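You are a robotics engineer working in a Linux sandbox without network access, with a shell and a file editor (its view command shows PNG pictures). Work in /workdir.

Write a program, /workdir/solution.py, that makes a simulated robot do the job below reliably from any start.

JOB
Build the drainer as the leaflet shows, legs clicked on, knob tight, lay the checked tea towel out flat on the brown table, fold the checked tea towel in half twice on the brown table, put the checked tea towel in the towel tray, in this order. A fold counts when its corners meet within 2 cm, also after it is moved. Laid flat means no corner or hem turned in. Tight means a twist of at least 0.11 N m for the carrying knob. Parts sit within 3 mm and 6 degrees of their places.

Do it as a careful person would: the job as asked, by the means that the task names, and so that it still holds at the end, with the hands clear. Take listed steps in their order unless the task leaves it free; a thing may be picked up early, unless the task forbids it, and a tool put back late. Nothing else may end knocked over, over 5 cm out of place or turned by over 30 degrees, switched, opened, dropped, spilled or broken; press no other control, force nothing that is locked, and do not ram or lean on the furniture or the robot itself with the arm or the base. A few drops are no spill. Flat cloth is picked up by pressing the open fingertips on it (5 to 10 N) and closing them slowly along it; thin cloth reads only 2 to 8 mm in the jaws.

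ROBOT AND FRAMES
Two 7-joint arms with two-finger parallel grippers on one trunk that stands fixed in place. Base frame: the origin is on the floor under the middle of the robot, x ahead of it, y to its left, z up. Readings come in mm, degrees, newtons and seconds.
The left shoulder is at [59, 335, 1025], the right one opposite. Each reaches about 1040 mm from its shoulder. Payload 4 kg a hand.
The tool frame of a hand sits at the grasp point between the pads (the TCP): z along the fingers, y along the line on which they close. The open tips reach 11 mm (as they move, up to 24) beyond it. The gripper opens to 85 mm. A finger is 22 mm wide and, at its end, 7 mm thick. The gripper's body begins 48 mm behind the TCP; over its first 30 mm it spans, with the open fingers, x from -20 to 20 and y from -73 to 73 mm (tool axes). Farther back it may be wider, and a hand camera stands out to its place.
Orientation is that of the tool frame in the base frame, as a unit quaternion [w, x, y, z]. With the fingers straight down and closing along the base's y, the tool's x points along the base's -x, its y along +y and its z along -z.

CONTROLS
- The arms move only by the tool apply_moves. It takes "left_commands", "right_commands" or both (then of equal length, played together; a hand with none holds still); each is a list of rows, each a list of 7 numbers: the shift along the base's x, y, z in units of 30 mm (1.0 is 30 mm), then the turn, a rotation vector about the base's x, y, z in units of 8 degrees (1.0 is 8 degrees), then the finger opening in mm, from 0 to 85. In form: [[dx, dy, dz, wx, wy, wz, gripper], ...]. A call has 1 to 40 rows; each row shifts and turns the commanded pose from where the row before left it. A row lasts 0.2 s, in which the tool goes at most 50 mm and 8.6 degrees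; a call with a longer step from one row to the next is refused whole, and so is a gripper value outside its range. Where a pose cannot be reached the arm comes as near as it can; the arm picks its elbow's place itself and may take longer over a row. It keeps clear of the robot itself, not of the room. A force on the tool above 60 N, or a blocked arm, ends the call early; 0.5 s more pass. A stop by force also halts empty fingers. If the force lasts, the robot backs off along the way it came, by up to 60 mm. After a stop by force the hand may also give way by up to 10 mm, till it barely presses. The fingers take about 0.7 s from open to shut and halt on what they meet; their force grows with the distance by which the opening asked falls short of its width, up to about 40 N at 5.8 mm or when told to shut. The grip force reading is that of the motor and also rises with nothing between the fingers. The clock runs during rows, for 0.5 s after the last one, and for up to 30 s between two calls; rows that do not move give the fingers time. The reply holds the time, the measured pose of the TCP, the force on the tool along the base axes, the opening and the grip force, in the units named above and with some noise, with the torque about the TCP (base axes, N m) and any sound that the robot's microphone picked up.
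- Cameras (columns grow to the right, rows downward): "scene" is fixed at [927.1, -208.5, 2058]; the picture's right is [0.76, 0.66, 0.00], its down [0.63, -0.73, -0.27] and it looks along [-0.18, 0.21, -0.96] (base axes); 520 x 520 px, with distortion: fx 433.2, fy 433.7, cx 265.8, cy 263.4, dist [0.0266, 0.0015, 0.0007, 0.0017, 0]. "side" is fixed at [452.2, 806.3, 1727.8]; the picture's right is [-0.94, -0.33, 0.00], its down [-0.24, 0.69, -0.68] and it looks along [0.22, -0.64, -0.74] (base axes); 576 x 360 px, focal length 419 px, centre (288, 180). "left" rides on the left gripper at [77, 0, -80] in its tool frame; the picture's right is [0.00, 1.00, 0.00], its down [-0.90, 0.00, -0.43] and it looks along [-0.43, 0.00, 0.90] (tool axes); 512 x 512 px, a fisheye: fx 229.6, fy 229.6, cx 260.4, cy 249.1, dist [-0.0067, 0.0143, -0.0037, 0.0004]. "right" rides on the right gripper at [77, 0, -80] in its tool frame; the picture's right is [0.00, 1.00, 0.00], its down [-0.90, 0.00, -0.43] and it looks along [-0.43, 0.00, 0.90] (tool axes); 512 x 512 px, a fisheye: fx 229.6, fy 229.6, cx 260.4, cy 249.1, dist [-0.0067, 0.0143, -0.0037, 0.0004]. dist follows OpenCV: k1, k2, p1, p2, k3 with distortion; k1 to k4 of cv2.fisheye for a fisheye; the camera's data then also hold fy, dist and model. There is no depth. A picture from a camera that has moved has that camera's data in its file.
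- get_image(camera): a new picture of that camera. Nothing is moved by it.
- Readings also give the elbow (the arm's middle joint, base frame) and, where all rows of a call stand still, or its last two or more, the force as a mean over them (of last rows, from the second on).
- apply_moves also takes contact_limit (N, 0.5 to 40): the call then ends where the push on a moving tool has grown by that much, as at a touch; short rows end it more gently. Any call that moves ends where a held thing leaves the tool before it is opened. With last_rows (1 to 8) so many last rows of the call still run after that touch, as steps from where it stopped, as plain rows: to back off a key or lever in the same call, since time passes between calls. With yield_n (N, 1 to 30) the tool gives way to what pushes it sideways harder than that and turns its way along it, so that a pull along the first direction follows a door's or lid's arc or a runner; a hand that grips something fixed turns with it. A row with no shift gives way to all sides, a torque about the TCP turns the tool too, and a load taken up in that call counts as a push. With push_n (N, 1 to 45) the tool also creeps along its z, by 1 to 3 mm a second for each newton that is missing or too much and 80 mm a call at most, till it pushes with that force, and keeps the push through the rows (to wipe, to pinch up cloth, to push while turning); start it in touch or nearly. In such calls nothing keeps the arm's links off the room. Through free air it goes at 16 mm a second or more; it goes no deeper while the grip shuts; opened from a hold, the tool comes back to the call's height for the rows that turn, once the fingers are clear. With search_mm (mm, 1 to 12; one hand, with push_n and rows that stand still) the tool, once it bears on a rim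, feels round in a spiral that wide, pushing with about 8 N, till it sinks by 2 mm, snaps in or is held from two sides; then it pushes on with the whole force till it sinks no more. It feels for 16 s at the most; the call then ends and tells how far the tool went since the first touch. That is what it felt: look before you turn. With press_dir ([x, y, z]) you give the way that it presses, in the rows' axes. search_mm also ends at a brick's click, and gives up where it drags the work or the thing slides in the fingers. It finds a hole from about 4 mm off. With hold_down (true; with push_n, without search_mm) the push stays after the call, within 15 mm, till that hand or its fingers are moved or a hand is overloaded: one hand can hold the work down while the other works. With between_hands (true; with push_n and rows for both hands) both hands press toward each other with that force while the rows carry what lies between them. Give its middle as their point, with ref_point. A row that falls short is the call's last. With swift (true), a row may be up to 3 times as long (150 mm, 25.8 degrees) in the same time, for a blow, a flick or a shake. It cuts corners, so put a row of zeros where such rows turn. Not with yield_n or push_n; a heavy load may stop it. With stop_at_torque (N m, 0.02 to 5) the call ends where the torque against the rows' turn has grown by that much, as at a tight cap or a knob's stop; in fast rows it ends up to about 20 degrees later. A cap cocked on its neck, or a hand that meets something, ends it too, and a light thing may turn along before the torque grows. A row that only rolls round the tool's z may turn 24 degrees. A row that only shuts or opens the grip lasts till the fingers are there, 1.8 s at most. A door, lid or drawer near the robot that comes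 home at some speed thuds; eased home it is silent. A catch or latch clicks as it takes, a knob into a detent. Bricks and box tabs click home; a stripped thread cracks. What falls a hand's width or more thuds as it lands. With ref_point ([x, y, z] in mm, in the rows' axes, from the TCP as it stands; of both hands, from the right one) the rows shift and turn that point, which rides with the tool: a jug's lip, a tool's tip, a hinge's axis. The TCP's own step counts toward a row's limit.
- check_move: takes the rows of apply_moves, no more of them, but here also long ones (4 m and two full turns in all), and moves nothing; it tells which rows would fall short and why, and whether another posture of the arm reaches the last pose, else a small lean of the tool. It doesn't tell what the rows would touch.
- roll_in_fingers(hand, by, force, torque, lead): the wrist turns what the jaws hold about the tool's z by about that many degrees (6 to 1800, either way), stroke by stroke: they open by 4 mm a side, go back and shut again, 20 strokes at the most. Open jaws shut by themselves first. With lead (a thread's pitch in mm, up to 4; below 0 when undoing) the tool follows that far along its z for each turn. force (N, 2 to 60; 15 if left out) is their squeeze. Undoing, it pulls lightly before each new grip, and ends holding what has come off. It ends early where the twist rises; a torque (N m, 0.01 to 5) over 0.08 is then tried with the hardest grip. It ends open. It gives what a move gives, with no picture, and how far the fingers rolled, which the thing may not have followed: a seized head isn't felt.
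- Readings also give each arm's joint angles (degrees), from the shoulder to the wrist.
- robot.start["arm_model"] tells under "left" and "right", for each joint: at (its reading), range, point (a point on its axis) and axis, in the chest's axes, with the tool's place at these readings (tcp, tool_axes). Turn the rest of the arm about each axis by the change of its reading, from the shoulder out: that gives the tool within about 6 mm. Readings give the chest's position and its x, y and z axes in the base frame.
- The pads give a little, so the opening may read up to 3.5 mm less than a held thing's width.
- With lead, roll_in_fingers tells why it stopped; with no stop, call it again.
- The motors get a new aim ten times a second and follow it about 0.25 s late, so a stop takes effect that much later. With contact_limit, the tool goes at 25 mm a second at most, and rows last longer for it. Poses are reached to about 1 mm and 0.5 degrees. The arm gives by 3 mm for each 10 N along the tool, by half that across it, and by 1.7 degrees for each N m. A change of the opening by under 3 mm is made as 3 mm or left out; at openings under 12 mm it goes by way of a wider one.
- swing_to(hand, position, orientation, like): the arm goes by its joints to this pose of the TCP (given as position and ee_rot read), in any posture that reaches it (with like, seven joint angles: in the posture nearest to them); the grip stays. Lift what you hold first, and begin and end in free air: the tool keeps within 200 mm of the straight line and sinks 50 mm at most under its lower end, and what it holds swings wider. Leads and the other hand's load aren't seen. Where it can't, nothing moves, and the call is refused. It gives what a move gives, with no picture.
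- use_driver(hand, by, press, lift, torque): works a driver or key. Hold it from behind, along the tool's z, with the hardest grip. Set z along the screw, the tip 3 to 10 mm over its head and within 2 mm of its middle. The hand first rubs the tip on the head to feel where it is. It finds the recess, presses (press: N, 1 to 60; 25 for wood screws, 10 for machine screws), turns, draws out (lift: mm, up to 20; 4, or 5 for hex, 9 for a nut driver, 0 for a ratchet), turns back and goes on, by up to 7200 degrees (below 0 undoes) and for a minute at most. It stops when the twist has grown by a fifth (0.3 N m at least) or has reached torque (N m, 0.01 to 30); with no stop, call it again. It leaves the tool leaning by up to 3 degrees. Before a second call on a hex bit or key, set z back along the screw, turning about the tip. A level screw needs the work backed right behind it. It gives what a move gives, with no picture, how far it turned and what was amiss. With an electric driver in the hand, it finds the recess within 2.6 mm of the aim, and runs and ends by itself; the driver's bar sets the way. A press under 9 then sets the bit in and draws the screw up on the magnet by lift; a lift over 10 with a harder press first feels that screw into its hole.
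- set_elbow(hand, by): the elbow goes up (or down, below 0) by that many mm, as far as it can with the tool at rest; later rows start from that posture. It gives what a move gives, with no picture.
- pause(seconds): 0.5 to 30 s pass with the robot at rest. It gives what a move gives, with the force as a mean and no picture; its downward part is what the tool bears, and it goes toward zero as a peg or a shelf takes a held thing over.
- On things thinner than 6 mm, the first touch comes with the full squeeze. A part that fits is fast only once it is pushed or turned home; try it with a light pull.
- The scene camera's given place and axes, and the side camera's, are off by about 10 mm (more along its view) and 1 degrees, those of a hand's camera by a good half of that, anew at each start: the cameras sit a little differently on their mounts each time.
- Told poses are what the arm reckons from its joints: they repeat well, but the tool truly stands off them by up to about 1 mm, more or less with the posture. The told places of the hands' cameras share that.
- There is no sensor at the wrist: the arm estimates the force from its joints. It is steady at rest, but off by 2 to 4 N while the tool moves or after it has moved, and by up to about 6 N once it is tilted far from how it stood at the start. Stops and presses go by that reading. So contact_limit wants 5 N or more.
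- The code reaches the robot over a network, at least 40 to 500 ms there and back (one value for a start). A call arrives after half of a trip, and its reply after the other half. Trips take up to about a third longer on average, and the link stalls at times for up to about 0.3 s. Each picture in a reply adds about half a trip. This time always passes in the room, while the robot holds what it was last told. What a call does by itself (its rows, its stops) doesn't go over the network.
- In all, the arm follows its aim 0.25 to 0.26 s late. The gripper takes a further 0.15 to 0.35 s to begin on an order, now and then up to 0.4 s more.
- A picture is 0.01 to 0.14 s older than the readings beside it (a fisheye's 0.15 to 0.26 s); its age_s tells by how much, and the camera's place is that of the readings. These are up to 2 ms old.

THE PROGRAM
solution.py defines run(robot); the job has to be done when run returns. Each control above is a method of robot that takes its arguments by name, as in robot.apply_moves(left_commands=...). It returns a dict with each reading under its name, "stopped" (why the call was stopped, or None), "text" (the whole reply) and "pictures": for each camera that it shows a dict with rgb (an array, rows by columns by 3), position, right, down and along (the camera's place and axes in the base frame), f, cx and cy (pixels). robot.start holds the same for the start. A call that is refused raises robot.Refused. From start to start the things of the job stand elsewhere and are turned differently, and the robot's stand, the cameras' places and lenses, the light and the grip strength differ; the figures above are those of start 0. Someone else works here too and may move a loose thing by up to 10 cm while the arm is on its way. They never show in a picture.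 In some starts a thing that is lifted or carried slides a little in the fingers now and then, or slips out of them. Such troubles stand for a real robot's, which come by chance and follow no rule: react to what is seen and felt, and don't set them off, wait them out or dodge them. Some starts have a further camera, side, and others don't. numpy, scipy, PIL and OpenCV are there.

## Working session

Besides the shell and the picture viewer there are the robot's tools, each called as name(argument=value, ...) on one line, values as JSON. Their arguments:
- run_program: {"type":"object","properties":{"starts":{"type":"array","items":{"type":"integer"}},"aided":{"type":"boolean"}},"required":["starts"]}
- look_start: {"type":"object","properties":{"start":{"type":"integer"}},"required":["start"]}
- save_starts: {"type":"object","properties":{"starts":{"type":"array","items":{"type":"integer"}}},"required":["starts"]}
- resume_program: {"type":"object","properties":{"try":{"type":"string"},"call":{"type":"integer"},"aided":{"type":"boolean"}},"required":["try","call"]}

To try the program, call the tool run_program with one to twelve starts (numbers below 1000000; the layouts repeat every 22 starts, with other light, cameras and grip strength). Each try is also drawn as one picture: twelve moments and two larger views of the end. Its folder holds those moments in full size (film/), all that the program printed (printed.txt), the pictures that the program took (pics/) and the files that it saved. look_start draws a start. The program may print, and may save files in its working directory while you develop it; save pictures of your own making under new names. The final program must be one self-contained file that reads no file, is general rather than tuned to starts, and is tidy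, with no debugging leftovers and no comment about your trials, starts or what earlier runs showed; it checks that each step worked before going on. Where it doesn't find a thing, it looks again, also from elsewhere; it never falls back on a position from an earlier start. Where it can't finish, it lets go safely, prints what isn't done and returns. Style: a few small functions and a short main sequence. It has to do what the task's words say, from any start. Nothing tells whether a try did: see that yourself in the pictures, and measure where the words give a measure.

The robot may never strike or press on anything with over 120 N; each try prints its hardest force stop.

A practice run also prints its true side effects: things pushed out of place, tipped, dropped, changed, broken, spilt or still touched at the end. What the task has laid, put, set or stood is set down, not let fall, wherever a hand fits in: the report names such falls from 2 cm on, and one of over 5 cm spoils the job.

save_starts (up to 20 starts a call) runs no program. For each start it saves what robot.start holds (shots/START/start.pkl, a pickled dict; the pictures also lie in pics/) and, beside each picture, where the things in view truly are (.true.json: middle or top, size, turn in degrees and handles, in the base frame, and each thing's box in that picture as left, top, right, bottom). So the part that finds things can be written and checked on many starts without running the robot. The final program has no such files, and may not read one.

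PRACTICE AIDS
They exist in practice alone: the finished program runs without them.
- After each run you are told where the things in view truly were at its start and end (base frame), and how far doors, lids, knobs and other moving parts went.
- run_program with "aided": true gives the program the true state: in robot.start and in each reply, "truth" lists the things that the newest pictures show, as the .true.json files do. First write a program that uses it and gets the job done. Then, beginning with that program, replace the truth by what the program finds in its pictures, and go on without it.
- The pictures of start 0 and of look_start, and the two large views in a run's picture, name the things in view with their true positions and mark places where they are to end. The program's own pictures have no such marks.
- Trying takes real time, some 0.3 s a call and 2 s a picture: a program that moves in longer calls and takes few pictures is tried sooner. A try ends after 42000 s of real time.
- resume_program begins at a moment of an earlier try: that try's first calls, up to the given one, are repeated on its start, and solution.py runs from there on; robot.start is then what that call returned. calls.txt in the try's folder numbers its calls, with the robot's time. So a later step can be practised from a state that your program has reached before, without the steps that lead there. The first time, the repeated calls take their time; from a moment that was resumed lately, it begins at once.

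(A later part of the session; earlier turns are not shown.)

run_program(starts=[1001,1004,1005,1006,1010,222,223,224,225,226,227,228], aided=true)

```text
start 1001: the program ran to its end; ended at 402 s after 244 calls; force stops 0; side effects: none; picture: runs/030_start1001/film.png
truly, at the start (base frame, mm): drainer base middle [612.0, 368.0, 754.0], turned -81.0 degrees; hole plate middle [818.0, 341.0, 755.0], turned -84.0 degrees; cutlery cup middle [720.0, 170.0, 789.0], turned -75.0 degrees; cutlery cup middle [627.0, 128.0, 789.0], turned -72.0 degrees; cutlery cup middle [728.0, 85.0, 789.0], turned -84.0 degrees; cutlery cup middle [653.0, -91.0, 789.0], turned -52.0 degrees; marker ring middle [562.0, -62.0, 744.0], turned -89.0 degrees; drainer leg middle [618.0, 228.0, 773.0], turned -72.0 degrees; drainer leg middle [536.0, 220.0, 773.0], turned -54.0 degrees; drainer leg middle [592.0, 187.0, 773.0], turned -107.0 degrees; drainer leg middle [526.0, 143.0, 773.0], turned -92.0 degrees; carrying knob middle [558.0, 27.0, 773.0], turned -78.0 degrees; checked tea towel middle [820.0, -42.0, 759.0], its own corners [[788.0, -34.0, 741.0], [814.0, -189.0, 741.0], [760.0, 1.0, 767.0], [782.0, 147.0, 746.0]], 17% lying open; brown table top [810.0, -10.0, 740.0], turned -90.0 degrees; towel tray top [695.0, -420.0, 744.0], turned -90.0 degrees; towel tray middle [695.0, -420.0, 755.0], turned -90.0 degrees
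truly, at the end (base frame, mm): drainer base middle [587.0, 169.0, 754.0], turned -115.0 degrees; hole plate middle [609.0, 10.0, 765.0], turned 30.0 degrees; cutlery cup middle [759.0, 168.0, 789.0], turned -80.0 degrees; cutlery cup middle [691.0, -64.0, 789.0], turned -91.0 degrees; cutlery cup middle [728.0, 85.0, 789.0], turned -84.0 degrees; cutlery cup middle [655.0, -101.0, 789.0], turned -61.0 degrees; marker ring middle [610.0, 10.0, 760.0], turned 44.0 degrees; drainer leg middle [677.0, 201.0, 789.0], turned -107.0 degrees; drainer leg middle [619.0, 78.0, 789.0], turned -61.0 degrees; drainer leg middle [554.0, 259.0, 789.0], turned -137.0 degrees; drainer leg middle [496.0, 137.0, 789.0], turned -126.0 degrees; carrying knob middle [610.0, 6.0, 810.0], turned -72.0 degrees; checked tea towel middle [820.0, -42.0, 759.0], its own corners [[788.0, -34.0, 741.0], [814.0, -189.0, 741.0], [760.0, 1.0, 767.0], [782.0, 147.0, 746.0]], 17% lying open; brown table top [810.0, -10.0, 740.0], turned -90.0 degrees; towel tray top [695.0, -420.0, 744.0], turned -90.0 degrees; towel tray middle [695.0, -420.0, 755.0], turned -90.0 degrees
Stopped, as the plate is not to be found. Not done: build the drainer; lay the towel flat, fold it twice and put it in the tray.
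t 401.1

start 1004: the program ran to its end; ended at 1365 s after 708 calls; force stops 0; side effects: none; picture: runs/030_start1004/film.png
truly, at the start (base frame, mm): drainer base middle [608.0, 363.0, 754.0], turned -80.0 degrees; hole plate middle [816.0, 372.0, 755.0], turned -90.0 degrees; cutlery cup middle [722.0, 223.0, 789.0], turned -89.0 degrees; cutlery cup middle [707.0, 136.0, 789.0], turned -73.0 degrees; cutlery cup middle [687.0, 25.0, 789.0], turned -70.0 degrees; cutlery cup middle [683.0, -106.0, 789.0], turned -94.0 degrees; marker ring middle [617.0, -59.0, 744.0], turned -113.0 degrees; drainer leg middle [594.0, 210.0, 773.0], turned -68.0 degrees; drainer leg middle [540.0, 233.0, 773.0], turned -60.0 degrees; drainer leg middle [655.0, 239.0, 773.0], turned -88.0 degrees; drainer leg middle [579.0, 43.0, 773.0], turned -126.0 degrees; carrying knob middle [612.0, 95.0, 773.0], turned -74.0 degrees; checked tea towel middle [820.0, -42.0, 759.0], its own corners [[788.0, -34.0, 741.0], [814.0, -189.0, 741.0], [760.0, 1.0, 767.0], [782.0, 147.0, 746.0]], 17% lying open; brown table top [810.0, -10.0, 740.0], turned -90.0 degrees; towel tray top [695.0, -420.0, 744.0], turned -90.0 degrees; towel tray middle [695.0, -420.0, 755.0], turned -90.0 degrees
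truly, at the end (base frame, mm): drainer base middle [608.0, 363.0, 754.0], turned -80.0 degrees; hole plate middle [608.0, 363.0, 828.0], turned -80.0 degrees; cutlery cup middle [581.0, 324.0, 797.0], turned -87.0 degrees; cutlery cup middle [634.0, 403.0, 797.0], turned -78.0 degrees; cutlery cup middle [649.0, 335.0, 797.0], turned -34.0 degrees; cutlery cup middle [569.0, 390.0, 797.0], turned -96.0 degrees; marker ring middle [608.0, 363.0, 823.0], turned -72.0 degrees; drainer leg middle [530.0, 419.0, 789.0], turned -67.0 degrees; drainer leg middle [687.0, 308.0, 789.0], turned -42.0 degrees; drainer leg middle [664.0, 442.0, 789.0], turned -169.0 degrees; drainer leg middle [553.0, 284.0, 789.0], turned -128.0 degrees; carrying knob middle [608.0, 363.0, 865.0], turned -70.0 degrees; checked tea towel middle [695.0, -421.0, 747.0], its own corners [[563.0, -501.0, 748.0], [570.0, -510.0, 747.0], [572.0, -512.0, 745.0], [573.0, -509.0, 751.0]], 26% lying open; brown table top [810.0, -10.0, 740.0], turned -90.0 degrees; towel tray top [695.0, -420.0, 744.0], turned -90.0 degrees; towel tray middle [695.0, -420.0, 755.0], turned -90.0 degrees
t 1364.6

start 1005: the program ran to its end; ended at 1228 s after 574 calls; force stops 0; side effects: none; picture: runs/030_start1005/film.png
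truly, at the start (base frame, mm): drainer base middle [622.0, 400.0, 754.0], turned -83.0 degrees; hole plate middle [812.0, 355.0, 755.0], turned -89.0 degrees; cutlery cup middle [753.0, 220.0, 789.0], turned -86.0 degrees; cutlery cup middle [673.0, 115.0, 789.0], turned -123.0 degrees; cutlery cup middle [675.0, 31.0, 789.0], turned -109.0 degrees; cutlery cup middle [716.0, -141.0, 789.0], turned -71.0 degrees; marker ring middle [565.0, -116.0, 744.0], turned -69.0 degrees; drainer leg middle [662.0, 246.0, 773.0], turned -60.0 degrees; drainer leg middle [607.0, 260.0, 773.0], turned -106.0 degrees; drainer leg middle [605.0, 80.0, 773.0], turned -72.0 degrees; drainer leg middle [615.0, -20.0, 773.0], turned -66.0 degrees; carrying knob middle [634.0, -72.0, 773.0], turned -110.0 degrees; checked tea towel middle [820.0, -42.0, 759.0], its own corners [[788.0, -34.0, 741.0], [814.0, -189.0, 741.0], [760.0, 1.0, 767.0], [782.0, 147.0, 746.0]], 17% lying open; brown table top [810.0, -10.0, 740.0], turned -90.0 degrees; towel tray top [695.0, -420.0, 744.0], turned -90.0 degrees
truly, at the end (base frame, mm): drainer base middle [622.0, 400.0, 754.0], turned -83.0 degrees; hole plate middle [622.0, 400.0, 828.0], turned -83.0 degrees; cutlery cup middle [652.0, 438.0, 797.0], turned -84.0 degrees; cutlery cup middle [659.0, 371.0, 797.0], turned -96.0 degrees; cutlery cup middle [584.0, 429.0, 797.0], turned -107.0 degrees; cutlery cup middle [591.0, 361.0, 797.0], turned -42.0 degrees; marker ring middle [621.0, 400.0, 823.0], turned -94.0 degrees; drainer leg middle [698.0, 341.0, 789.0], turned -47.0 degrees; drainer leg middle [682.0, 476.0, 789.0], turned -97.0 degrees; drainer leg middle [546.0, 460.0, 789.0], turned -98.0 degrees; drainer leg middle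 [563.0, 325.0, 789.0], turned -74.0 degrees; carrying knob middle [622.0, 400.0, 865.0], turned -107.0 degrees; checked tea towel middle [696.0, -421.0, 747.0], its own corners [[564.0, -507.0, 748.0], [573.0, -507.0, 746.0], [574.0, -511.0, 745.0], [571.0, -510.0, 750.0]], 26% lying open; brown table top [810.0, -10.0, 740.0], turned -90.0 degrees; towel tray top [694.0, -420.0, 744.0], turned -90.0 degrees; towel tray middle [694.0, -420.0, 755.0], turned -90.0 degrees
t 1227.3

start 1006: the program ran to its end; ended at 464 s after 293 calls; force stops 0; side effects: none; picture: runs/030_start1006/film.png
truly, at the start (base frame, mm): drainer base middle [618.0, 418.0, 754.0], turned -100.0 degrees; hole plate middle [812.0, 379.0, 755.0], turned -93.0 degrees; cutlery cup middle [708.0, 165.0, 789.0], turned -66.0 degrees; cutlery cup middle [624.0, 180.0, 789.0], turned -95.0 degrees; cutlery cup middle [624.0, 37.0, 789.0], turned -106.0 degrees; cutlery cup middle [652.0, -111.0, 789.0], turned -68.0 degrees; marker ring middle [553.0, -57.0, 744.0], turned -89.0 degrees; drainer leg middle [594.0, 123.0, 773.0], turned -83.0 degrees; drainer leg middle [590.0, 245.0, 773.0], turned -76.0 degrees; drainer leg middle [523.0, 144.0, 773.0], turned -80.0 degrees; drainer leg middle [532.0, 74.0, 773.0], turned -98.0 degrees; carrying knob middle [558.0, 16.0, 773.0], turned -76.0 degrees; checked tea towel middle [820.0, -42.0, 759.0], its own corners [[788.0, -34.0, 741.0], [814.0, -189.0, 741.0], [760.0, 1.0, 767.0], [782.0, 147.0, 746.0]], 17% lying open; brown table top [810.0, -10.0, 740.0], turned -90.0 degrees; towel tray top [695.0, -420.0, 744.0], turned -90.0 degrees
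truly, at the end (base frame, mm): drainer base middle [581.0, 208.0, 754.0], turned -102.0 degrees; hole plate middle [604.0, 132.0, 771.0], turned -68.0 degrees; cutlery cup middle [712.0, 162.0, 789.0], turned -64.0 degrees; cutlery cup middle [667.0, 43.0, 789.0], turned -107.0 degrees; cutlery cup middle [646.0, -9.0, 789.0], turned -107.0 degrees; cutlery cup middle [652.0, -111.0, 789.0], turned -68.0 degrees; marker ring middle [604.0, 132.0, 766.0], turned 29.0 degrees; drainer leg middle [633.0, 127.0, 789.0], turned -43.0 degrees; drainer leg middle [661.0, 260.0, 789.0], turned -131.0 degrees; drainer leg middle [528.0, 289.0, 789.0], turned -80.0 degrees; drainer leg middle [500.0, 156.0, 789.0], turned -101.0 degrees; carrying knob middle [596.0, -21.0, 753.0], turned -28.0 degrees; checked tea towel middle [820.0, -42.0, 759.0], its own corners [[788.0, -34.0, 741.0], [814.0, -189.0, 741.0], [760.0, 1.0, 767.0], [782.0, 147.0, 746.0]], 17% lying open; brown table top [810.0, -10.0, 740.0], turned -90.0 degrees; towel tray top [695.0, -420.0, 744.0], turned -90.0 degrees; towel tray middle [695.0, -420.0, 755.0], turned -90.0 degrees
Stopped, as the plate is not to be found. Not done: build the drainer; lay the towel flat, fold it twice and put it in the tray.
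t 463.6

start 1010: the program ran to its end; ended at 1326 s after 576 calls; force stops 0; side effects: none; picture: runs/030_start1010/film.png
truly, at the start (base frame, mm): drainer base middle [614.0, 421.0, 754.0], turned -99.0 degrees; hole plate middle [818.0, 348.0, 755.0], turned -89.0 degrees; cutlery cup middle [723.0, 211.0, 789.0], turned -71.0 degrees; cutlery cup middle [662.0, 120.0, 789.0], turned -81.0 degrees; cutlery cup middle [706.0, -39.0, 789.0], turned -99.0 degrees; cutlery cup middle [678.0, 44.0, 789.0], turned -92.0 degrees; marker ring middle [633.0, -123.0, 744.0], turned -87.0 degrees; drainer leg middle [632.0, 192.0, 773.0], turned -120.0 degrees; drainer leg middle [627.0, 274.0, 773.0], turned -62.0 degrees; drainer leg middle [589.0, 228.0, 773.0], turned -81.0 degrees; drainer leg middle [602.0, 147.0, 773.0], turned -100.0 degrees; carrying knob middle [615.0, -35.0, 773.0], turned -97.0 degrees; checked tea towel middle [820.0, -42.0, 759.0], its own corners [[788.0, -34.0, 741.0], [814.0, -189.0, 741.0], [760.0, 1.0, 767.0], [782.0, 147.0, 746.0]], 17% lying open; brown table top [810.0, -10.0, 740.0], turned -90.0 degrees; towel tray top [695.0, -420.0, 744.0], turned -90.0 degrees
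truly, at the end (base frame, mm): drainer base middle [615.0, 421.0, 754.0], turned -99.0 degrees; hole plate middle [615.0, 421.0, 828.0], turned -99.0 degrees; cutlery cup middle [654.0, 449.0, 797.0], turned -71.0 degrees; cutlery cup middle [644.0, 383.0, 797.0], turned -70.0 degrees; cutlery cup middle [576.0, 394.0, 797.0], turned -100.0 degrees; cutlery cup middle [589.0, 461.0, 797.0], turned -96.0 degrees; marker ring middle [615.0, 421.0, 823.0], turned 34.0 degrees; drainer leg middle [559.0, 499.0, 789.0], turned -133.0 degrees; drainer leg middle [693.0, 477.0, 789.0], turned -66.0 degrees; drainer leg middle [671.0, 343.0, 789.0], turned -81.0 degrees; drainer leg middle [536.0, 365.0, 789.0], turned -69.0 degrees; carrying knob middle [615.0, 421.0, 865.0], turned -151.0 degrees; checked tea towel middle [697.0, -423.0, 747.0], its own corners [[564.0, -505.0, 752.0], [573.0, -508.0, 748.0], [576.0, -512.0, 747.0], [569.0, -510.0, 752.0]], 26% lying open; brown table top [810.0, -10.0, 740.0], turned -90.0 degrees; towel tray top [694.0, -420.0, 744.0], turned -90.0 degrees; towel tray middle [694.0, -420.0, 755.0], turned -90.0 degrees
t 1324.6

start 222: the program ran to its end; ended at 1305 s after 627 calls; force stops 0; side effects: none; picture: runs/030_start222/film.png
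truly, at the start (base frame, mm): drainer base middle [617.0, 394.0, 754.0], turned -93.0 degrees; hole plate middle [809.0, 345.0, 755.0], turned -97.0 degrees; cutlery cup middle [647.0, 204.0, 789.0], turned -64.0 degrees; cutlery cup middle [723.0, 116.0, 789.0], turned -85.0 degrees; cutlery cup middle [641.0, 85.0, 789.0], turned -87.0 degrees; cutlery cup middle [682.0, -132.0, 789.0], turned -86.0 degrees; marker ring middle [535.0, 45.0, 744.0], turned -74.0 degrees; drainer leg middle [534.0, 238.0, 773.0], turned -78.0 degrees; drainer leg middle [579.0, 164.0, 773.0], turned -55.0 degrees; drainer leg middle [536.0, 123.0, 773.0], turned -66.0 degrees; drainer leg middle [609.0, -37.0, 773.0], turned -59.0 degrees; carrying knob middle [651.0, 14.0, 773.0], turned -84.0 degrees; checked tea towel middle [820.0, -42.0, 759.0], its own corners [[788.0, -34.0, 741.0], [814.0, -189.0, 741.0], [760.0, 1.0, 767.0], [782.0, 147.0, 746.0]], 17% lying open; brown table top [810.0, -10.0, 740.0], turned -90.0 degrees; towel tray top [695.0, -420.0, 744.0], turned -90.0 degrees; towel tray middle [695.0, -420.0, 755.0], turned -90.0 degrees
truly, at the end (base frame, mm): drainer base middle [617.0, 394.0, 754.0], turned -93.0 degrees; hole plate middle [617.0, 394.0, 828.0], turned -93.0 degrees; cutlery cup middle [654.0, 426.0, 797.0], turned -64.0 degrees; cutlery cup middle [649.0, 357.0, 797.0], turned -73.0 degrees; cutlery cup middle [586.0, 428.0, 797.0], turned -87.0 degrees; cutlery cup middle [582.0, 363.0, 797.0], turned -93.0 degrees; marker ring middle [617.0, 394.0, 823.0], turned -64.0 degrees; drainer leg middle [689.0, 458.0, 789.0], turned -81.0 degrees; drainer leg middle [681.0, 322.0, 789.0], turned 9.0 degrees; drainer leg middle [554.0,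 466.0, 789.0], turned -63.0 degrees; drainer leg middle [546.0, 330.0, 789.0], turned -59.0 degrees; carrying knob middle [617.0, 394.0, 865.0], turned -86.0 degrees; checked tea towel middle [693.0, -414.0, 752.0], its own corners [[556.0, -508.0, 745.0], [573.0, -498.0, 745.0], [662.0, -312.0, 745.0], [554.0, -487.0, 746.0]], 26% lying open; brown table top [810.0, -10.0, 740.0], turned -90.0 degrees; towel tray top [688.0, -420.0, 744.0], turned -91.0 degrees; towel tray middle [688.0, -420.0, 755.0], turned -91.0 degrees
t 1304.7

start 223: the program ran to its end; ended at 2001 s after 856 calls; force stops 2, the hardest at 60 N; side effects: red towel is still touched; picture: runs/030_start223/film.png
truly, at the start (base frame, mm): drainer base middle [618.0, 369.0, 754.0], turned -92.0 degrees; hole plate middle [809.0, 372.0, 755.0], turned -88.0 degrees; cutlery cup middle [679.0, 214.0, 789.0], turned -74.0 degrees; cutlery cup middle [707.0, 41.0, 789.0], turned -75.0 degrees; cutlery cup middle [699.0, -43.0, 789.0], turned -92.0 degrees; cutlery cup middle [705.0, -135.0, 789.0], turned -71.0 degrees; marker ring middle [557.0, -126.0, 744.0], turned -111.0 degrees; drainer leg middle [543.0, 226.0, 773.0], turned -117.0 degrees; drainer leg middle [592.0, 142.0, 773.0], turned -73.0 degrees; drainer leg middle [561.0, 179.0, 773.0], turned -89.0 degrees; drainer leg middle [678.0, 121.0, 773.0], turned -54.0 degrees; carrying knob middle [559.0, 5.0, 773.0], turned -57.0 degrees; checked tea towel middle [820.0, -42.0, 759.0], its own corners [[788.0, -34.0, 741.0], [814.0, -189.0, 741.0], [760.0, 1.0, 767.0], [782.0, 147.0, 746.0]], 17% lying open; brown table top [810.0, -10.0, 740.0], turned -90.0 degrees; towel tray top [695.0, -420.0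, 744.0], turned -90.0 degrees; towel tray middle [695.0, -420.0, 755.0], turned -90.0 degrees
truly, at the end (base frame, mm): drainer base middle [617.0, 368.0, 754.0], turned -92.0 degrees; hole plate middle [617.0, 368.0, 828.0], turned -92.0 degrees; cutlery cup middle [653.0, 400.0, 797.0], turned -75.0 degrees; cutlery cup middle [650.0, 333.0, 797.0], turned -52.0 degrees; cutlery cup middle [585.0, 404.0, 797.0], turned -94.0 degrees; cutlery cup middle [582.0, 334.0, 797.0], turned -56.0 degrees; marker ring middle [617.0, 368.0, 823.0], turned -113.0 degrees; drainer leg middle [688.0, 433.0, 789.0], turned -137.0 degrees; drainer leg middle [552.0, 438.0, 789.0], turned -81.0 degrees; drainer leg middle [682.0, 297.0, 789.0], turned -80.0 degrees; drainer leg middle [546.0, 303.0, 789.0], turned -80.0 degrees; carrying knob middle [617.0, 368.0, 865.0], turned -52.0 degrees; checked tea towel middle [706.0, 26.0, 743.0], its own corners [[884.0, -201.0, 741.0], [819.0, 183.0, 741.0], [532.0, 260.0, 749.0], [513.0, -213.0, 742.0]], 82% lying open; brown table top [810.0, -10.0, 740.0], turned -90.0 degrees; towel tray top [695.0, -420.0, 744.0], turned -90.0 degrees; leaflet middle [1012.0, 372.0, 873.0], turned -91.0 degrees
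ERROR TimeoutError('cap')
t 2000.9

start 224: the program ran to its end; ended at 804 s after 446 calls; force stops 0; side effects: cd leg on the floor; cd cup on the floor; cd leg on the floor; cd cup on the floor; cd leg on the floor; cd cup on the floor; picture: runs/030_start224/film.png
truly, at the start (base frame, mm): drainer base middle [598.0, 336.0, 754.0], turned -90.0 degrees; hole plate middle [797.0, 402.0, 755.0], turned -88.0 degrees; cutlery cup middle [763.0, 250.0, 789.0], turned -99.0 degrees; cutlery cup middle [677.0, 112.0, 789.0], turned -67.0 degrees; cutlery cup middle [673.0, 24.0, 789.0], turned -90.0 degrees; cutlery cup middle [709.0, -93.0, 789.0], turned -66.0 degrees; marker ring middle [581.0, -117.0, 744.0], turned -93.0 degrees; drainer leg middle [555.0, 217.0, 773.0], turned -117.0 degrees; drainer leg middle [653.0, 184.0, 773.0], turned -104.0 degrees; drainer leg middle [583.0, 142.0, 773.0], turned -100.0 degrees; drainer leg middle [571.0, -7.0, 773.0], turned -70.0 degrees; carrying knob middle [596.0, 56.0, 773.0], turned -94.0 degrees; checked tea towel middle [820.0, -42.0, 759.0], its own corners [[788.0, -34.0, 741.0], [814.0, -189.0, 741.0], [760.0, 1.0, 767.0], [782.0, 147.0, 746.0]], 17% lying open; brown table top [810.0, -10.0, 740.0], turned -90.0 degrees; towel tray top [695.0, -420.0, 744.0], turned -90.0 degrees; towel tray middle [695.0, -420.0, 755.0], turned -90.0 degrees
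truly, at the end (base frame, mm): drainer base middle [598.0, 336.0, 754.0], turned -90.0 degrees; hole plate middle [797.0, 402.0, 755.0], turned -88.0 degrees; cutlery cup middle [-164.0, 231.0, 26.0], turned 97.0 degrees; cutlery cup middle [431.0, -205.0, 26.0], turned 92.0 degrees; cutlery cup middle [673.0, -315.0, 26.0], turned -130.0 degrees; cutlery cup middle [664.0, -498.0, 49.0], turned 120.0 degrees; marker ring middle [426.0, -104.0, 4.0], turned -69.0 degrees; drainer leg middle [484.0, 173.0, 8.0], turned 48.0 degrees; drainer leg middle [368.0, 160.0, 8.0], turned -70.0 degrees; drainer leg middle [380.0, 313.0, 8.0], turned -166.0 degrees; drainer leg middle [428.0, -106.0, 33.0], turned -100.0 degrees; carrying knob middle [477.0, 125.0, 13.0], turned -78.0 degrees; checked tea towel middle [608.0, -56.0, 733.0], its own corners [[496.0, -203.0, 660.0], [494.0, 184.0, 666.0], [788.0, 165.0, 741.0], [725.0, -221.0, 741.0]], 68% lying open; brown table top [810.0, -10.0, 740.0], turned -90.0 degrees; towel tray top [695.0, -420.0, 744.0], turned -90.0 degrees; towel tray middle [695.0, -420.0, 755.0], turned -90.0 degrees
flat 226.1
ERROR TimeoutError('cap')
t 804.0

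start 225: the program ran to its end; ended at 801 s after 351 calls; force stops 0; side effects: cd leg on the floor; cd cup on the floor; cd leg on the floor; cd cup on the floor; cd leg on the floor; cd cup on the floor; picture: runs/030_start225/film.png
truly, at the start (base frame, mm): drainer base middle [610.0, 387.0, 754.0], turned -101.0 degrees; hole plate middle [807.0, 385.0, 755.0], turned -93.0 degrees; cutlery cup middle [712.0, 79.0, 789.0], turned -99.0 degrees; cutlery cup middle [621.0, 170.0, 789.0], turned -109.0 degrees; cutlery cup middle [616.0, 25.0, 789.0], turned -99.0 degrees; cutlery cup middle [714.0, -106.0, 789.0], turned -122.0 degrees; marker ring middle [601.0, -87.0, 744.0], turned -73.0 degrees; drainer leg middle [677.0, 246.0, 773.0], turned -55.0 degrees; drainer leg middle [545.0, 202.0, 773.0], turned -123.0 degrees; drainer leg middle [544.0, 149.0, 773.0], turned -107.0 degrees; drainer leg middle [524.0, 70.0, 773.0], turned -101.0 degrees; carrying knob middle [541.0, 10.0, 773.0], turned -81.0 degrees; checked tea towel middle [820.0, -42.0, 759.0], its own corners [[788.0, -34.0, 741.0], [814.0, -189.0, 741.0], [760.0, 1.0, 767.0], [782.0, 147.0, 746.0]], 17% lying open; brown table top [810.0, -10.0, 740.0], turned -90.0 degrees; towel tray top [695.0, -420.0, 744.0], turned -90.0 degrees; towel tray middle [695.0, -420.0, 755.0], turned -90.0 degrees
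truly, at the end (base frame, mm): drainer base middle [610.0, 387.0, 754.0], turned -101.0 degrees; hole plate middle [807.0, 385.0, 755.0], turned -93.0 degrees; cutlery cup middle [592.0, -398.0, 26.0], turned -162.0 degrees; cutlery cup middle [65.0, -462.0, 26.0], turned 175.0 degrees; cutlery cup middle [338.0, 153.0, 26.0], turned -175.0 degrees; cutlery cup middle [716.0, -537.0, 26.0], turned -152.0 degrees; marker ring middle [112.0, 404.0, 4.0], turned -23.0 degrees; drainer leg middle [438.0, 252.0, 8.0], turned -168.0 degrees; drainer leg middle [140.0, 399.0, 8.0], turned 142.0 degrees; drainer leg middle [286.0, 165.0, 8.0], turned 160.0 degrees; drainer leg middle [350.0, -346.0, 8.0], turned 173.0 degrees; carrying knob middle [452.0, -136.0, 13.0], turned -122.0 degrees; checked tea towel middle [614.0, 7.0, 1014.0], its own corners [[592.0, -191.0, 826.0], [599.0, 222.0, 864.0], [672.0, 194.0, 1091.0], [642.0, -188.0, 1159.0]], 15% lying open; brown table top [810.0, -10.0, 740.0], turned -90.0 degrees; towel tray top [692.0, -419.0, 744.0], turned -90.0 degrees
flat 246.2
folded True 533.5
ERROR TimeoutError('cap')
t 800.7

start 226: the program ran to its end; ended at 802 s after 447 calls; force stops 0; side effects: cd leg on the floor; cd cup on the floor; cd leg on the floor; cd cup on the floor; cd leg on the floor; cd cup on the floor; picture: runs/030_start226/film.png
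truly, at the start (base frame, mm): drainer base middle [621.0, 420.0, 754.0], turned -91.0 degrees; hole plate middle [811.0, 383.0, 755.0], turned -96.0 degrees; cutlery cup middle [623.0, 234.0, 789.0], turned -100.0 degrees; cutlery cup middle [720.0, 96.0, 789.0], turned -86.0 degrees; cutlery cup middle [659.0, 21.0, 789.0], turned -87.0 degrees; cutlery cup middle [656.0, -65.0, 789.0], turned -70.0 degrees; marker ring middle [648.0, -171.0, 744.0], turned -124.0 degrees; drainer leg middle [552.0, 275.0, 773.0], turned -107.0 degrees; drainer leg middle [624.0, 291.0, 773.0], turned -117.0 degrees; drainer leg middle [557.0, 232.0, 773.0], turned -80.0 degrees; drainer leg middle [616.0, 141.0, 773.0], turned -104.0 degrees; carrying knob middle [623.0, 81.0, 773.0], turned -96.0 degrees; checked tea towel middle [820.0, -42.0, 759.0], its own corners [[788.0, -34.0, 741.0], [814.0, -189.0, 741.0], [760.0, 1.0, 767.0], [782.0, 147.0, 746.0]], 17% lying open; brown table top [810.0, -10.0, 740.0], turned -90.0 degrees; towel tray top [695.0, -420.0, 744.0], turned -90.0 degrees
truly, at the end (base frame, mm): drainer base middle [621.0, 420.0, 754.0], turned -91.0 degrees; hole plate middle [811.0, 383.0, 755.0], turned -96.0 degrees; cutlery cup middle [-221.0, 407.0, 26.0], turned 76.0 degrees; cutlery cup middle [209.0, 187.0, 25.0], turned -116.0 degrees; cutlery cup middle [407.0, -102.0, 26.0], turned -85.0 degrees; cutlery cup middle [91.0, -370.0, 26.0], turned -53.0 degrees; marker ring middle [434.0, -172.0, 4.0], turned -160.0 degrees; drainer leg middle [469.0, 362.0, 8.0], turned 1.0 degrees; drainer leg middle [971.0, 210.0, 8.0], turned -1.0 degrees; drainer leg middle [415.0, 487.0, 8.0], turned -114.0 degrees; drainer leg middle [362.0, 7.0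, 8.0], turned -27.0 degrees; carrying knob middle [221.0, -400.0, 13.0], turned -50.0 degrees; checked tea towel middle [701.0, -4.0, 741.0], its own corners [[882.0, 256.0, 741.0], [881.0, -242.0, 741.0], [519.0, -258.0, 744.0], [514.0, 235.0, 745.0]], 98% lying open; brown table top [810.0, -10.0, 740.0], turned -90.0 degrees; towel tray top [695.0, -420.0, 744.0], turned -90.0 degrees; towel tray middle [695.0, -420.0, 755.0], turned -90.0 degrees
ERROR TimeoutError('cap')
t 801.9

start 227: the program ran to its end; ended at 800 s after 443 calls; force stops 0; side effects: cd leg on the floor; cd cup on the floor; cd leg on the floor; cd cup on the floor; cd leg on the floor; cd cup on the floor; picture: runs/030_start227/film.png
truly, at the start (base frame, mm): drainer base middle [601.0, 355.0, 754.0], turned -89.0 degrees; hole plate middle [801.0, 321.0, 755.0], turned -87.0 degrees; cutlery cup middle [661.0, 215.0, 789.0], turned -95.0 degrees; cutlery cup middle [704.0, 38.0, 789.0], turned -89.0 degrees; cutlery cup middle [656.0, 128.0, 789.0], turned -78.0 degrees; cutlery cup middle [662.0, -56.0, 789.0], turned -80.0 degrees; marker ring middle [535.0, -43.0, 744.0], turned -92.0 degrees; drainer leg middle [590.0, 191.0, 773.0], turned -100.0 degrees; drainer leg middle [590.0, 105.0, 773.0], turned -59.0 degrees; drainer leg middle [551.0, 20.0, 773.0], turned -74.0 degrees; drainer leg middle [588.0, 155.0, 773.0], turned -86.0 degrees; carrying knob middle [613.0, 21.0, 773.0], turned -110.0 degrees; checked tea towel middle [820.0, -42.0, 759.0], its own corners [[788.0, -34.0, 741.0], [814.0, -189.0, 741.0], [760.0, 1.0, 767.0], [782.0, 147.0, 746.0]], 17% lying open; brown table top [810.0, -10.0, 740.0], turned -90.0 degrees; towel tray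 top [695.0, -420.0, 744.0], turned -90.0 degrees; towel tray middle [695.0, -420.0, 755.0], turned -90.0 degrees
truly, at the end (base frame, mm): drainer base middle [601.0, 355.0, 754.0], turned -89.0 degrees; hole plate middle [801.0, 345.0, 755.0], turned -90.0 degrees; cutlery cup middle [301.0, 122.0, 49.0], turned -126.0 degrees; cutlery cup middle [631.0, -361.0, 26.0], turned -140.0 degrees; cutlery cup middle [623.0, -27.0, 26.0], turned -129.0 degrees; cutlery cup middle [504.0, -171.0, 26.0], turned -130.0 degrees; marker ring middle [443.0, -189.0, 4.0], turned -54.0 degrees; drainer leg middle [667.0, 454.0, 8.0], turned -142.0 degrees; drainer leg middle [360.0, 243.0, 8.0], turned 93.0 degrees; drainer leg middle [452.0, -83.0, 8.0], turned -31.0 degrees; drainer leg middle [403.0, 216.0, 8.0], turned 65.0 degrees; carrying knob middle [452.0, 59.0, 13.0], turned -142.0 degrees; checked tea towel middle [617.0, -9.0, 743.0], its own corners [[529.0, -270.0, 742.0], [532.0, 238.0, 754.0], [545.0, 250.0, 748.0], [535.0, -263.0, 741.0]], 49% lying open; brown table top [810.0, -10.0, 740.0], turned -90.0 degrees; towel tray top [694.0, -420.0, 744.0], turned -90.0 degrees; towel tray middle [694.0, -420.0, 755.0], turned -90.0 degrees
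flat 303.1
folded True 547.7
flat 781.6
ERROR TimeoutError('cap')
t 800.2

start 228: the program ran to its end; ended at 801 s after 421 calls; force stops 0; side effects: cd leg on the floor; cd cup on the floor; cd leg on the floor; cd cup on the floor; cd leg on the floor; cd cup on the floor; picture: runs/030_start228/film.png
truly, at the start (base frame, mm): drainer base middle [610.0, 360.0, 754.0], turned -93.0 degrees; hole plate middle [810.0, 319.0, 755.0], turned -82.0 degrees; cutlery cup middle [724.0, 118.0, 789.0], turned -62.0 degrees; cutlery cup middle [631.0, 127.0, 789.0], turned -85.0 degrees; cutlery cup middle [685.0, 30.0, 789.0], turned -119.0 degrees; cutlery cup middle [674.0, -100.0, 789.0], turned -75.0 degrees; marker ring middle [561.0, 87.0, 744.0], turned -68.0 degrees; drainer leg middle [664.0, 200.0, 773.0], turned -87.0 degrees; drainer leg middle [562.0, 227.0, 773.0], turned -102.0 degrees; drainer leg middle [556.0, 186.0, 773.0], turned -104.0 degrees; drainer leg middle [634.0, -36.0, 773.0], turned -60.0 degrees; carrying knob middle [599.0, 25.0, 773.0], turned -60.0 degrees; checked tea towel middle [820.0, -42.0, 759.0], its own corners [[788.0, -34.0, 741.0], [814.0, -189.0, 741.0], [760.0, 1.0, 767.0], [782.0, 147.0, 746.0]], 17% lying open; brown table top [810.0, -10.0, 740.0], turned -90.0 degrees; towel tray top [695.0, -420.0, 744.0], turned -90.0 degrees
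truly, at the end (base frame, mm): drainer base middle [610.0, 360.0, 754.0], turned -93.0 degrees; hole plate middle [808.0, 328.0, 755.0], turned -81.0 degrees; cutlery cup middle [554.0, 617.0, 26.0], turned 96.0 degrees; cutlery cup middle [-187.0, 574.0, 26.0], turned -126.0 degrees; cutlery cup middle [147.0, 550.0, 26.0], turned 27.0 degrees; cutlery cup middle [473.0, -52.0, 26.0], turned -35.0 degrees; marker ring middle [444.0, 128.0, 4.0], turned 78.0 degrees; drainer leg middle [421.0, 172.0, 8.0], turned -83.0 degrees; drainer leg middle [321.0, 26.0, 8.0], turned 152.0 degrees; drainer leg middle [437.0, 54.0, 8.0], turned -2.0 degrees; drainer leg middle [432.0, -110.0, 33.0], turned -23.0 degrees; carrying knob middle [353.0, -557.0, 13.0], turned 12.0 degrees; checked tea towel middle [779.0, 33.0, 758.0], its own corners [[843.0, -66.0, 741.0], [783.0, 99.0, 743.0], [797.0, -36.0, 741.0], [749.0, 164.0, 741.0]], 17% lying open; brown table top [810.0, -10.0, 740.0], turned -90.0 degrees; towel tray top [695.0, -420.0, 744.0], turned -90.0 degrees; towel tray middle [695.0, -420.0, 755.0], turned -90.0 degrees
flat 323.9
ERROR TimeoutError('cap')
t 801.2
```

```bash
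cd /workdir; for s in 1001 1004 1005 1006 1010 222 223; do echo "== $s"; sh rl.sh 030 $s | cut -c1-600; done; cat lg.sh
```

```text
== 1001
s[616,2,787,143,0,0] low5 END 401
== 1004
s[616,212,741,99,0,0] low2 OK309 s[672,143,818,58,4,6] low0 
SLIP cup t589 #265 [671,248,938] true[730,289,766]/90 f597 |[697,259,766,403,-65,-61] g(cup,[760,318,754,43,0,0]) low-9 s[662,146,754,60,0,0] low0 f649 |[615,74,766,422,-42,-79] g(cup,[651,143,756,62,-17,-33]) low-9 s[634,192,818,60,26,45] low5 OK737 s[644,56,818,288,2,-7] low0 OK806 s[633,28,818,149,19,-11] low-0 OK873 s[689,213,818,205,19,9] low-0 OK942 
CLOTH t945 END 945
== 1005
s[631,183,787,139,6,-5] low-0 OK348 s[701,240,818,25,7,3] low12 OK608 s[645,57,818,138,6,-5] low0 OK721 s[635,30,818,189,29,4] low0 OK794 
CLOTH t798 END 798
== 1006

SLIP ring t270 #164 [632,-13,881] thud true[607,-32,744]/0 f278 OK356 s[588,-40,787,222,0,0] low-6 END 464
== 1010
s[602,240,742,216,6,4] low-0 OK349 s[701,240,818,34,6,4] low0 OK663 s[644,56,818,129,5,-6] low-0 OK790 s[632,29,818,175,14,-1] low-0 OK869 
CLOTH t872 END 872
== 222
true[803,254,755]/0 |[802,253,746,-6,0,0] low2 OK269 s[686,168,818,296,3,-7] low-0 OK642 s[634,29,818,168,21,-4] low-0 OK752 
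CLOTH t755 END 755
== 223
!!#69 146s l [683.1,299.4,780.3] OK146 !!#94 194s l [554.8,437.8,780.5] OK263 s[644,55,818,290,5,-14] low0 OK750 s[631,28,818,134,10,-10] low0 OK836 s[635,31,818,199,28,9] low0 OK918 
CLOTH t921 END 921
# lg.sh RUN START [from] [to]
grep -v "^ *towel ((788\| pic [0-9]" /workdir/runs/$1_start$2/log.txt | sed -E "s/\((left|right) joints allow[^)]*\)?//; s/\((left|right) j[^)]*$//; s/stopped in row [0-9]+ \((left|right) hand\)://; s/; the commanded pose is now the measured one//; s/,0.0,0.0\]/]/g; s/\.0([],])/\1/g; s/ +$//"
```

View /workdir/runs/030_start1001/film.png

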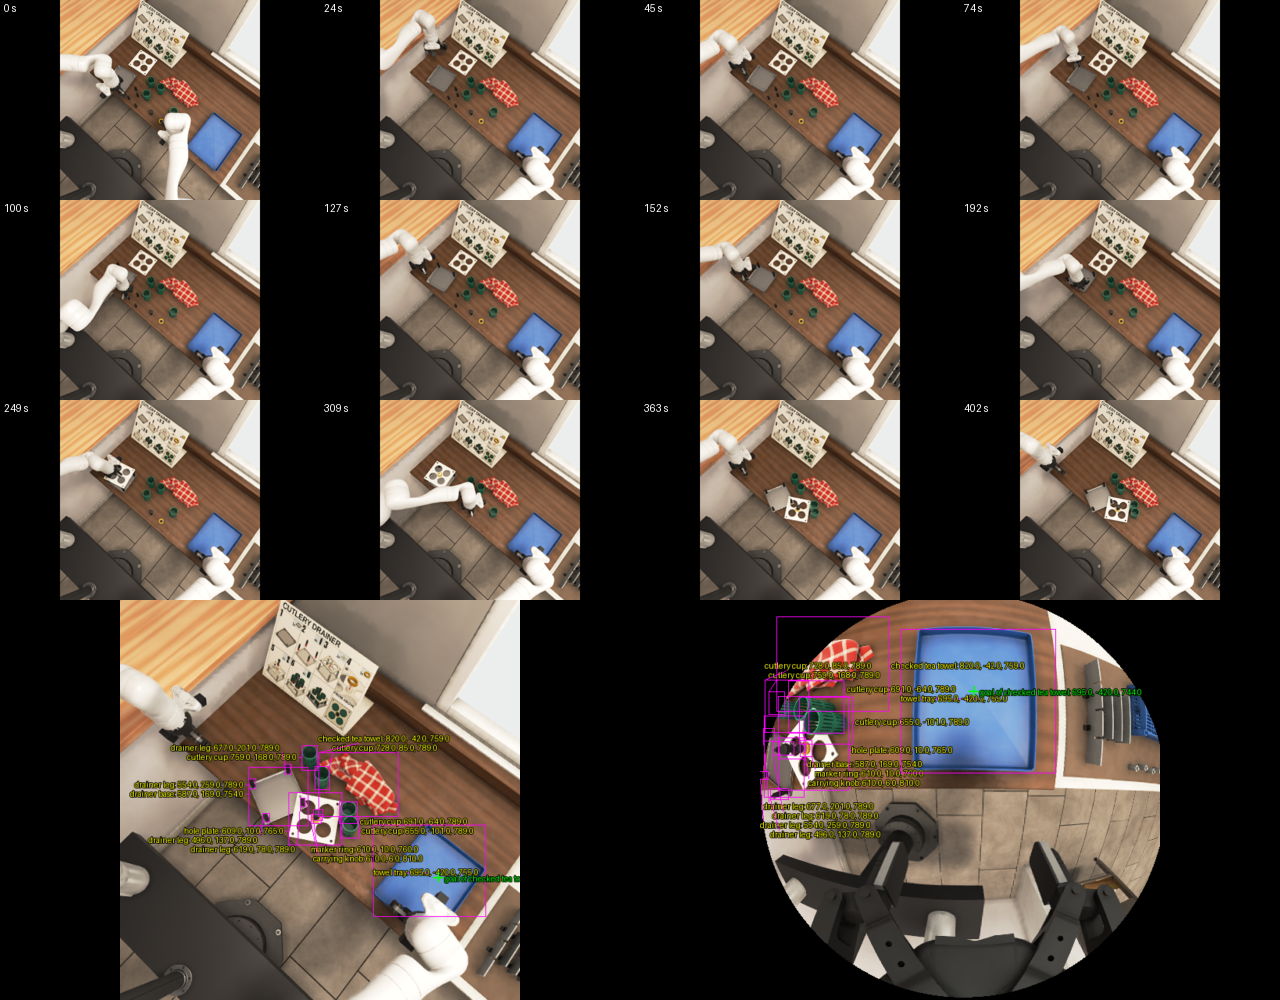

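```bash
cd /workdir && grep -n "screw_knob_on" runs/030_start1001/log.txt runs/030_start1006/log.txt; sh lg.sh 030 1001 | awk '/> screw_knob_on/{p=1} p' | head -75 | sed -E 's/ q\[.*\] e-?[0-9]+//' | cut -c1-260
```

```text
runs/030_start1001/log.txt:275:> screw_knob_on   
runs/030_start1006/log.txt:366:> screw_knob_on   
> screw_knob_on
 > put_on  knob  (0,0,100) 3
  #181 296s l [611.9,367.6,937.8] w 43.5/0 F [-1,1.3,-1.1] {hand:left,by:300}  (left hand out of reach, approached as far as the arm can: row 1)
  > locate  left plate [611.6,368,818,9.4] 935.00 -20.58
   #182 297s l [539.4,395,959] w 43.5/0 F [-0.8,1,-0.4]
   = lying [614.4,367.1,818,9]
   = fit plate [614.4,367.1,818,9] ([612.1,368.4,818,9.7],1.00)
  < locate [612.1,368.4,818,9.7]
  > take_seated  knob  (0,0,100)
  < take_seated False
  > pick_up  knob  144.66
   > find_part  knob
    #187 301s l [545.9,190.4,958.1] w 43.5/0 F [0.6,0.1,-2.4]
    = standing 740.00 ((cup,[720.6,169.7]),(cup,[728.7,84.7]),(cup,[628.1,129.8]),(knob,[558.1,26.3]),(leg,[560.6,354.6]))
    #190 305s l [492.7,67.3,939.5] w 43.5/0 F [0.8,-0.1,-3]
    = standing 740.00 ((cup,[628,129]),(cup,[720.8,170.6]),(cup,[727.6,85.6]),(knob,[558.3,27.5]))
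   < find_part ([558.3,27.5,740,0],<420>)
   = best_grasp (knob,[558.3,27.5,787,143.4,0,-0])
   #193 309s l [558.6,28,860.7] w 43.5/0 F [0.8,0,-1.5]
   = fit knob [558.3,27.5,740,0] ([558.4,27.4,740,0],0.74) 0.63
   #196 312s l [558.6,27.6,811.3] w 43.5/0 F [-0.7,-0.3,-0.5]
   #197 313s l [558.5,27.7,811.5] w 27.9/38 F [-0.7,-0.4,-0.6]
  < pick_up (knob,[558.3,27.5,787,143.4,0,-0],[558.3,27.5,740,0],<420>)
  > carry_over  (knob,[558.3,27.5,787,143.4,0,-0],[558.3,27.5,740,0],<420>)  (0,0,100)
   #198 320s l [612.4,368.5,932.4] w 27.3/38 F [0.9,0.3,-1.3]
   = fit plate [612.1,368.4,818,9.7] ([611.6,368.5,818,9.4],0.72)
  > sink_in  [612.1,368.4,887,144.7] 3 8
   #201 323s l [612.3,369.1,926] w 27.3/38 F [1,-1.1,-2.4]
   #202 324s l [612.2,369.2,924] w 27.3/37 F [0.1,0.2,-1.8] {contact_limit:7}  TOUCH's line
   = lower 13.00
   #203 326s l [612.5,369.2,924] w 27.3/38 F [-2.4,0.2,8.6] {push_n:8,press_dir:(0,0,-1)}
   #204 343s l [614.2,365,920.6] w 27.3/38 F [0.9,-0.8,5.8] {push_n:8,search_mm:4,press_dir:(0,0,-1)}
  < sink_in False
  #205 344s l [612.8,365.1,935.7] w 27.3/38 F [0.9,-1.1,-4.2]
  > set_aside  (knob,[558.3,27.5,787,143.4,0,-0],[558.3,27.5,740,0],<420>)
   = free_spot [616,2,787,143.4]
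   #206 352s l [622,10,844.3] w 27.6/38 F [-2.8,15.2,29.4]
   #207 353s l [621.7,-1.3,830.8] w 27.3/37 F [1.3,9.9,40]
   #208 354s l [619.6,-0.2,816.5] w 29.7/32 F [-1.8,0.2,0.8] {contact_limit:7}  TOUCH's line
   = lower 5.50
   #209 356s l [619,-0.6,815.9] w 44.1/0 F [-1.9,-1.1,-0.8]
   #210 359s l [619.5,-1.5,936.3] w 44.1/0 F [0.1,-1.1,-1.6]
  #211 360s l [619.6,-1.6,936.6] w 44.1/0 F [0.1,-0.9,-1.5] {hand:left,by:300}  (left hand out of reach, approached as far as the arm can: row 1)
  > locate  left plate [612.1,368.4,818,9.7] 935.00 -20.34
   #212 363s l [540.5,395.3,961] w 44.1/0 F [-1,0.3,-1.5]
   = lying None
   #215 366s l [539.9,395.5,1049.8] w 44.1/0 F [-1.1,0.1,-1.6]
   = lying None
   #218 369s l [567.4,357.8,1030.4] w 44.1/0 F [0.3,-0.5,0.1]
   = lying None
   #221 372s l [706.1,357.2,1029.6] w 44.1/0 F [-0.5,-1.3,-1.9]
   = lying None
   #224 375s l [565.7,156.4,1029.6] w 44.1/0 F [0.8,0.8,0.1]
   = lying None
   #227 378s l [704.8,157.6,1029.1] w 44.1/0 F [0.6,-0.8,-0.1]
   = lying None
   #230 383s l [609.2,505.5,1028.6] w 44.1/0 F [0.8,-0.5,-1.3]
   = lying None
   #233 387s l [488,327.4,1028.9] w 44.1/0 F [0.5,-0.3,0.8]
   = lying None
   #236 392s l [605.8,-31.7,1029.1] w 44.1/0 F [0,0.1,-0.5]
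   = lying None
#239 395s l [605.7,-31.6,1029.3] w 44.1/0 F [0.1,0.1,-0.5]
#240 399s l [516.8,399,1020.1] w 84.9/0 F [-0.6,0.9,0.4]
#241 400s r [515.6,-400,1019.4] w 85.2/0 F [0.9,0.3,1.6]
#242 401s r [515.6,-400,1019.4] w 85.2/0 F [0.7,0.3,1.6]
DONE
TRUE done ((788,-34,741),(814,-189,741),(760,1,767),(782,147,746)) top 797 open 0.17 gaps (157,51,199,181,337,149)
ALL done drainer base [587,169,754] 0 -115.00
ALL done hole plate [609,10,765] 6 30.00
ALL done cutlery cup [759,168,789] 0 -80.00
ALL done cutlery cup [691,-64,789] 0 -91.00
ALL done cutlery cup [728,85,789] 0 -84.00
ALL done cutlery cup [655,-101,789] 0 -61.00
ALL done marker ring [610,10,760] 6 44.00
```

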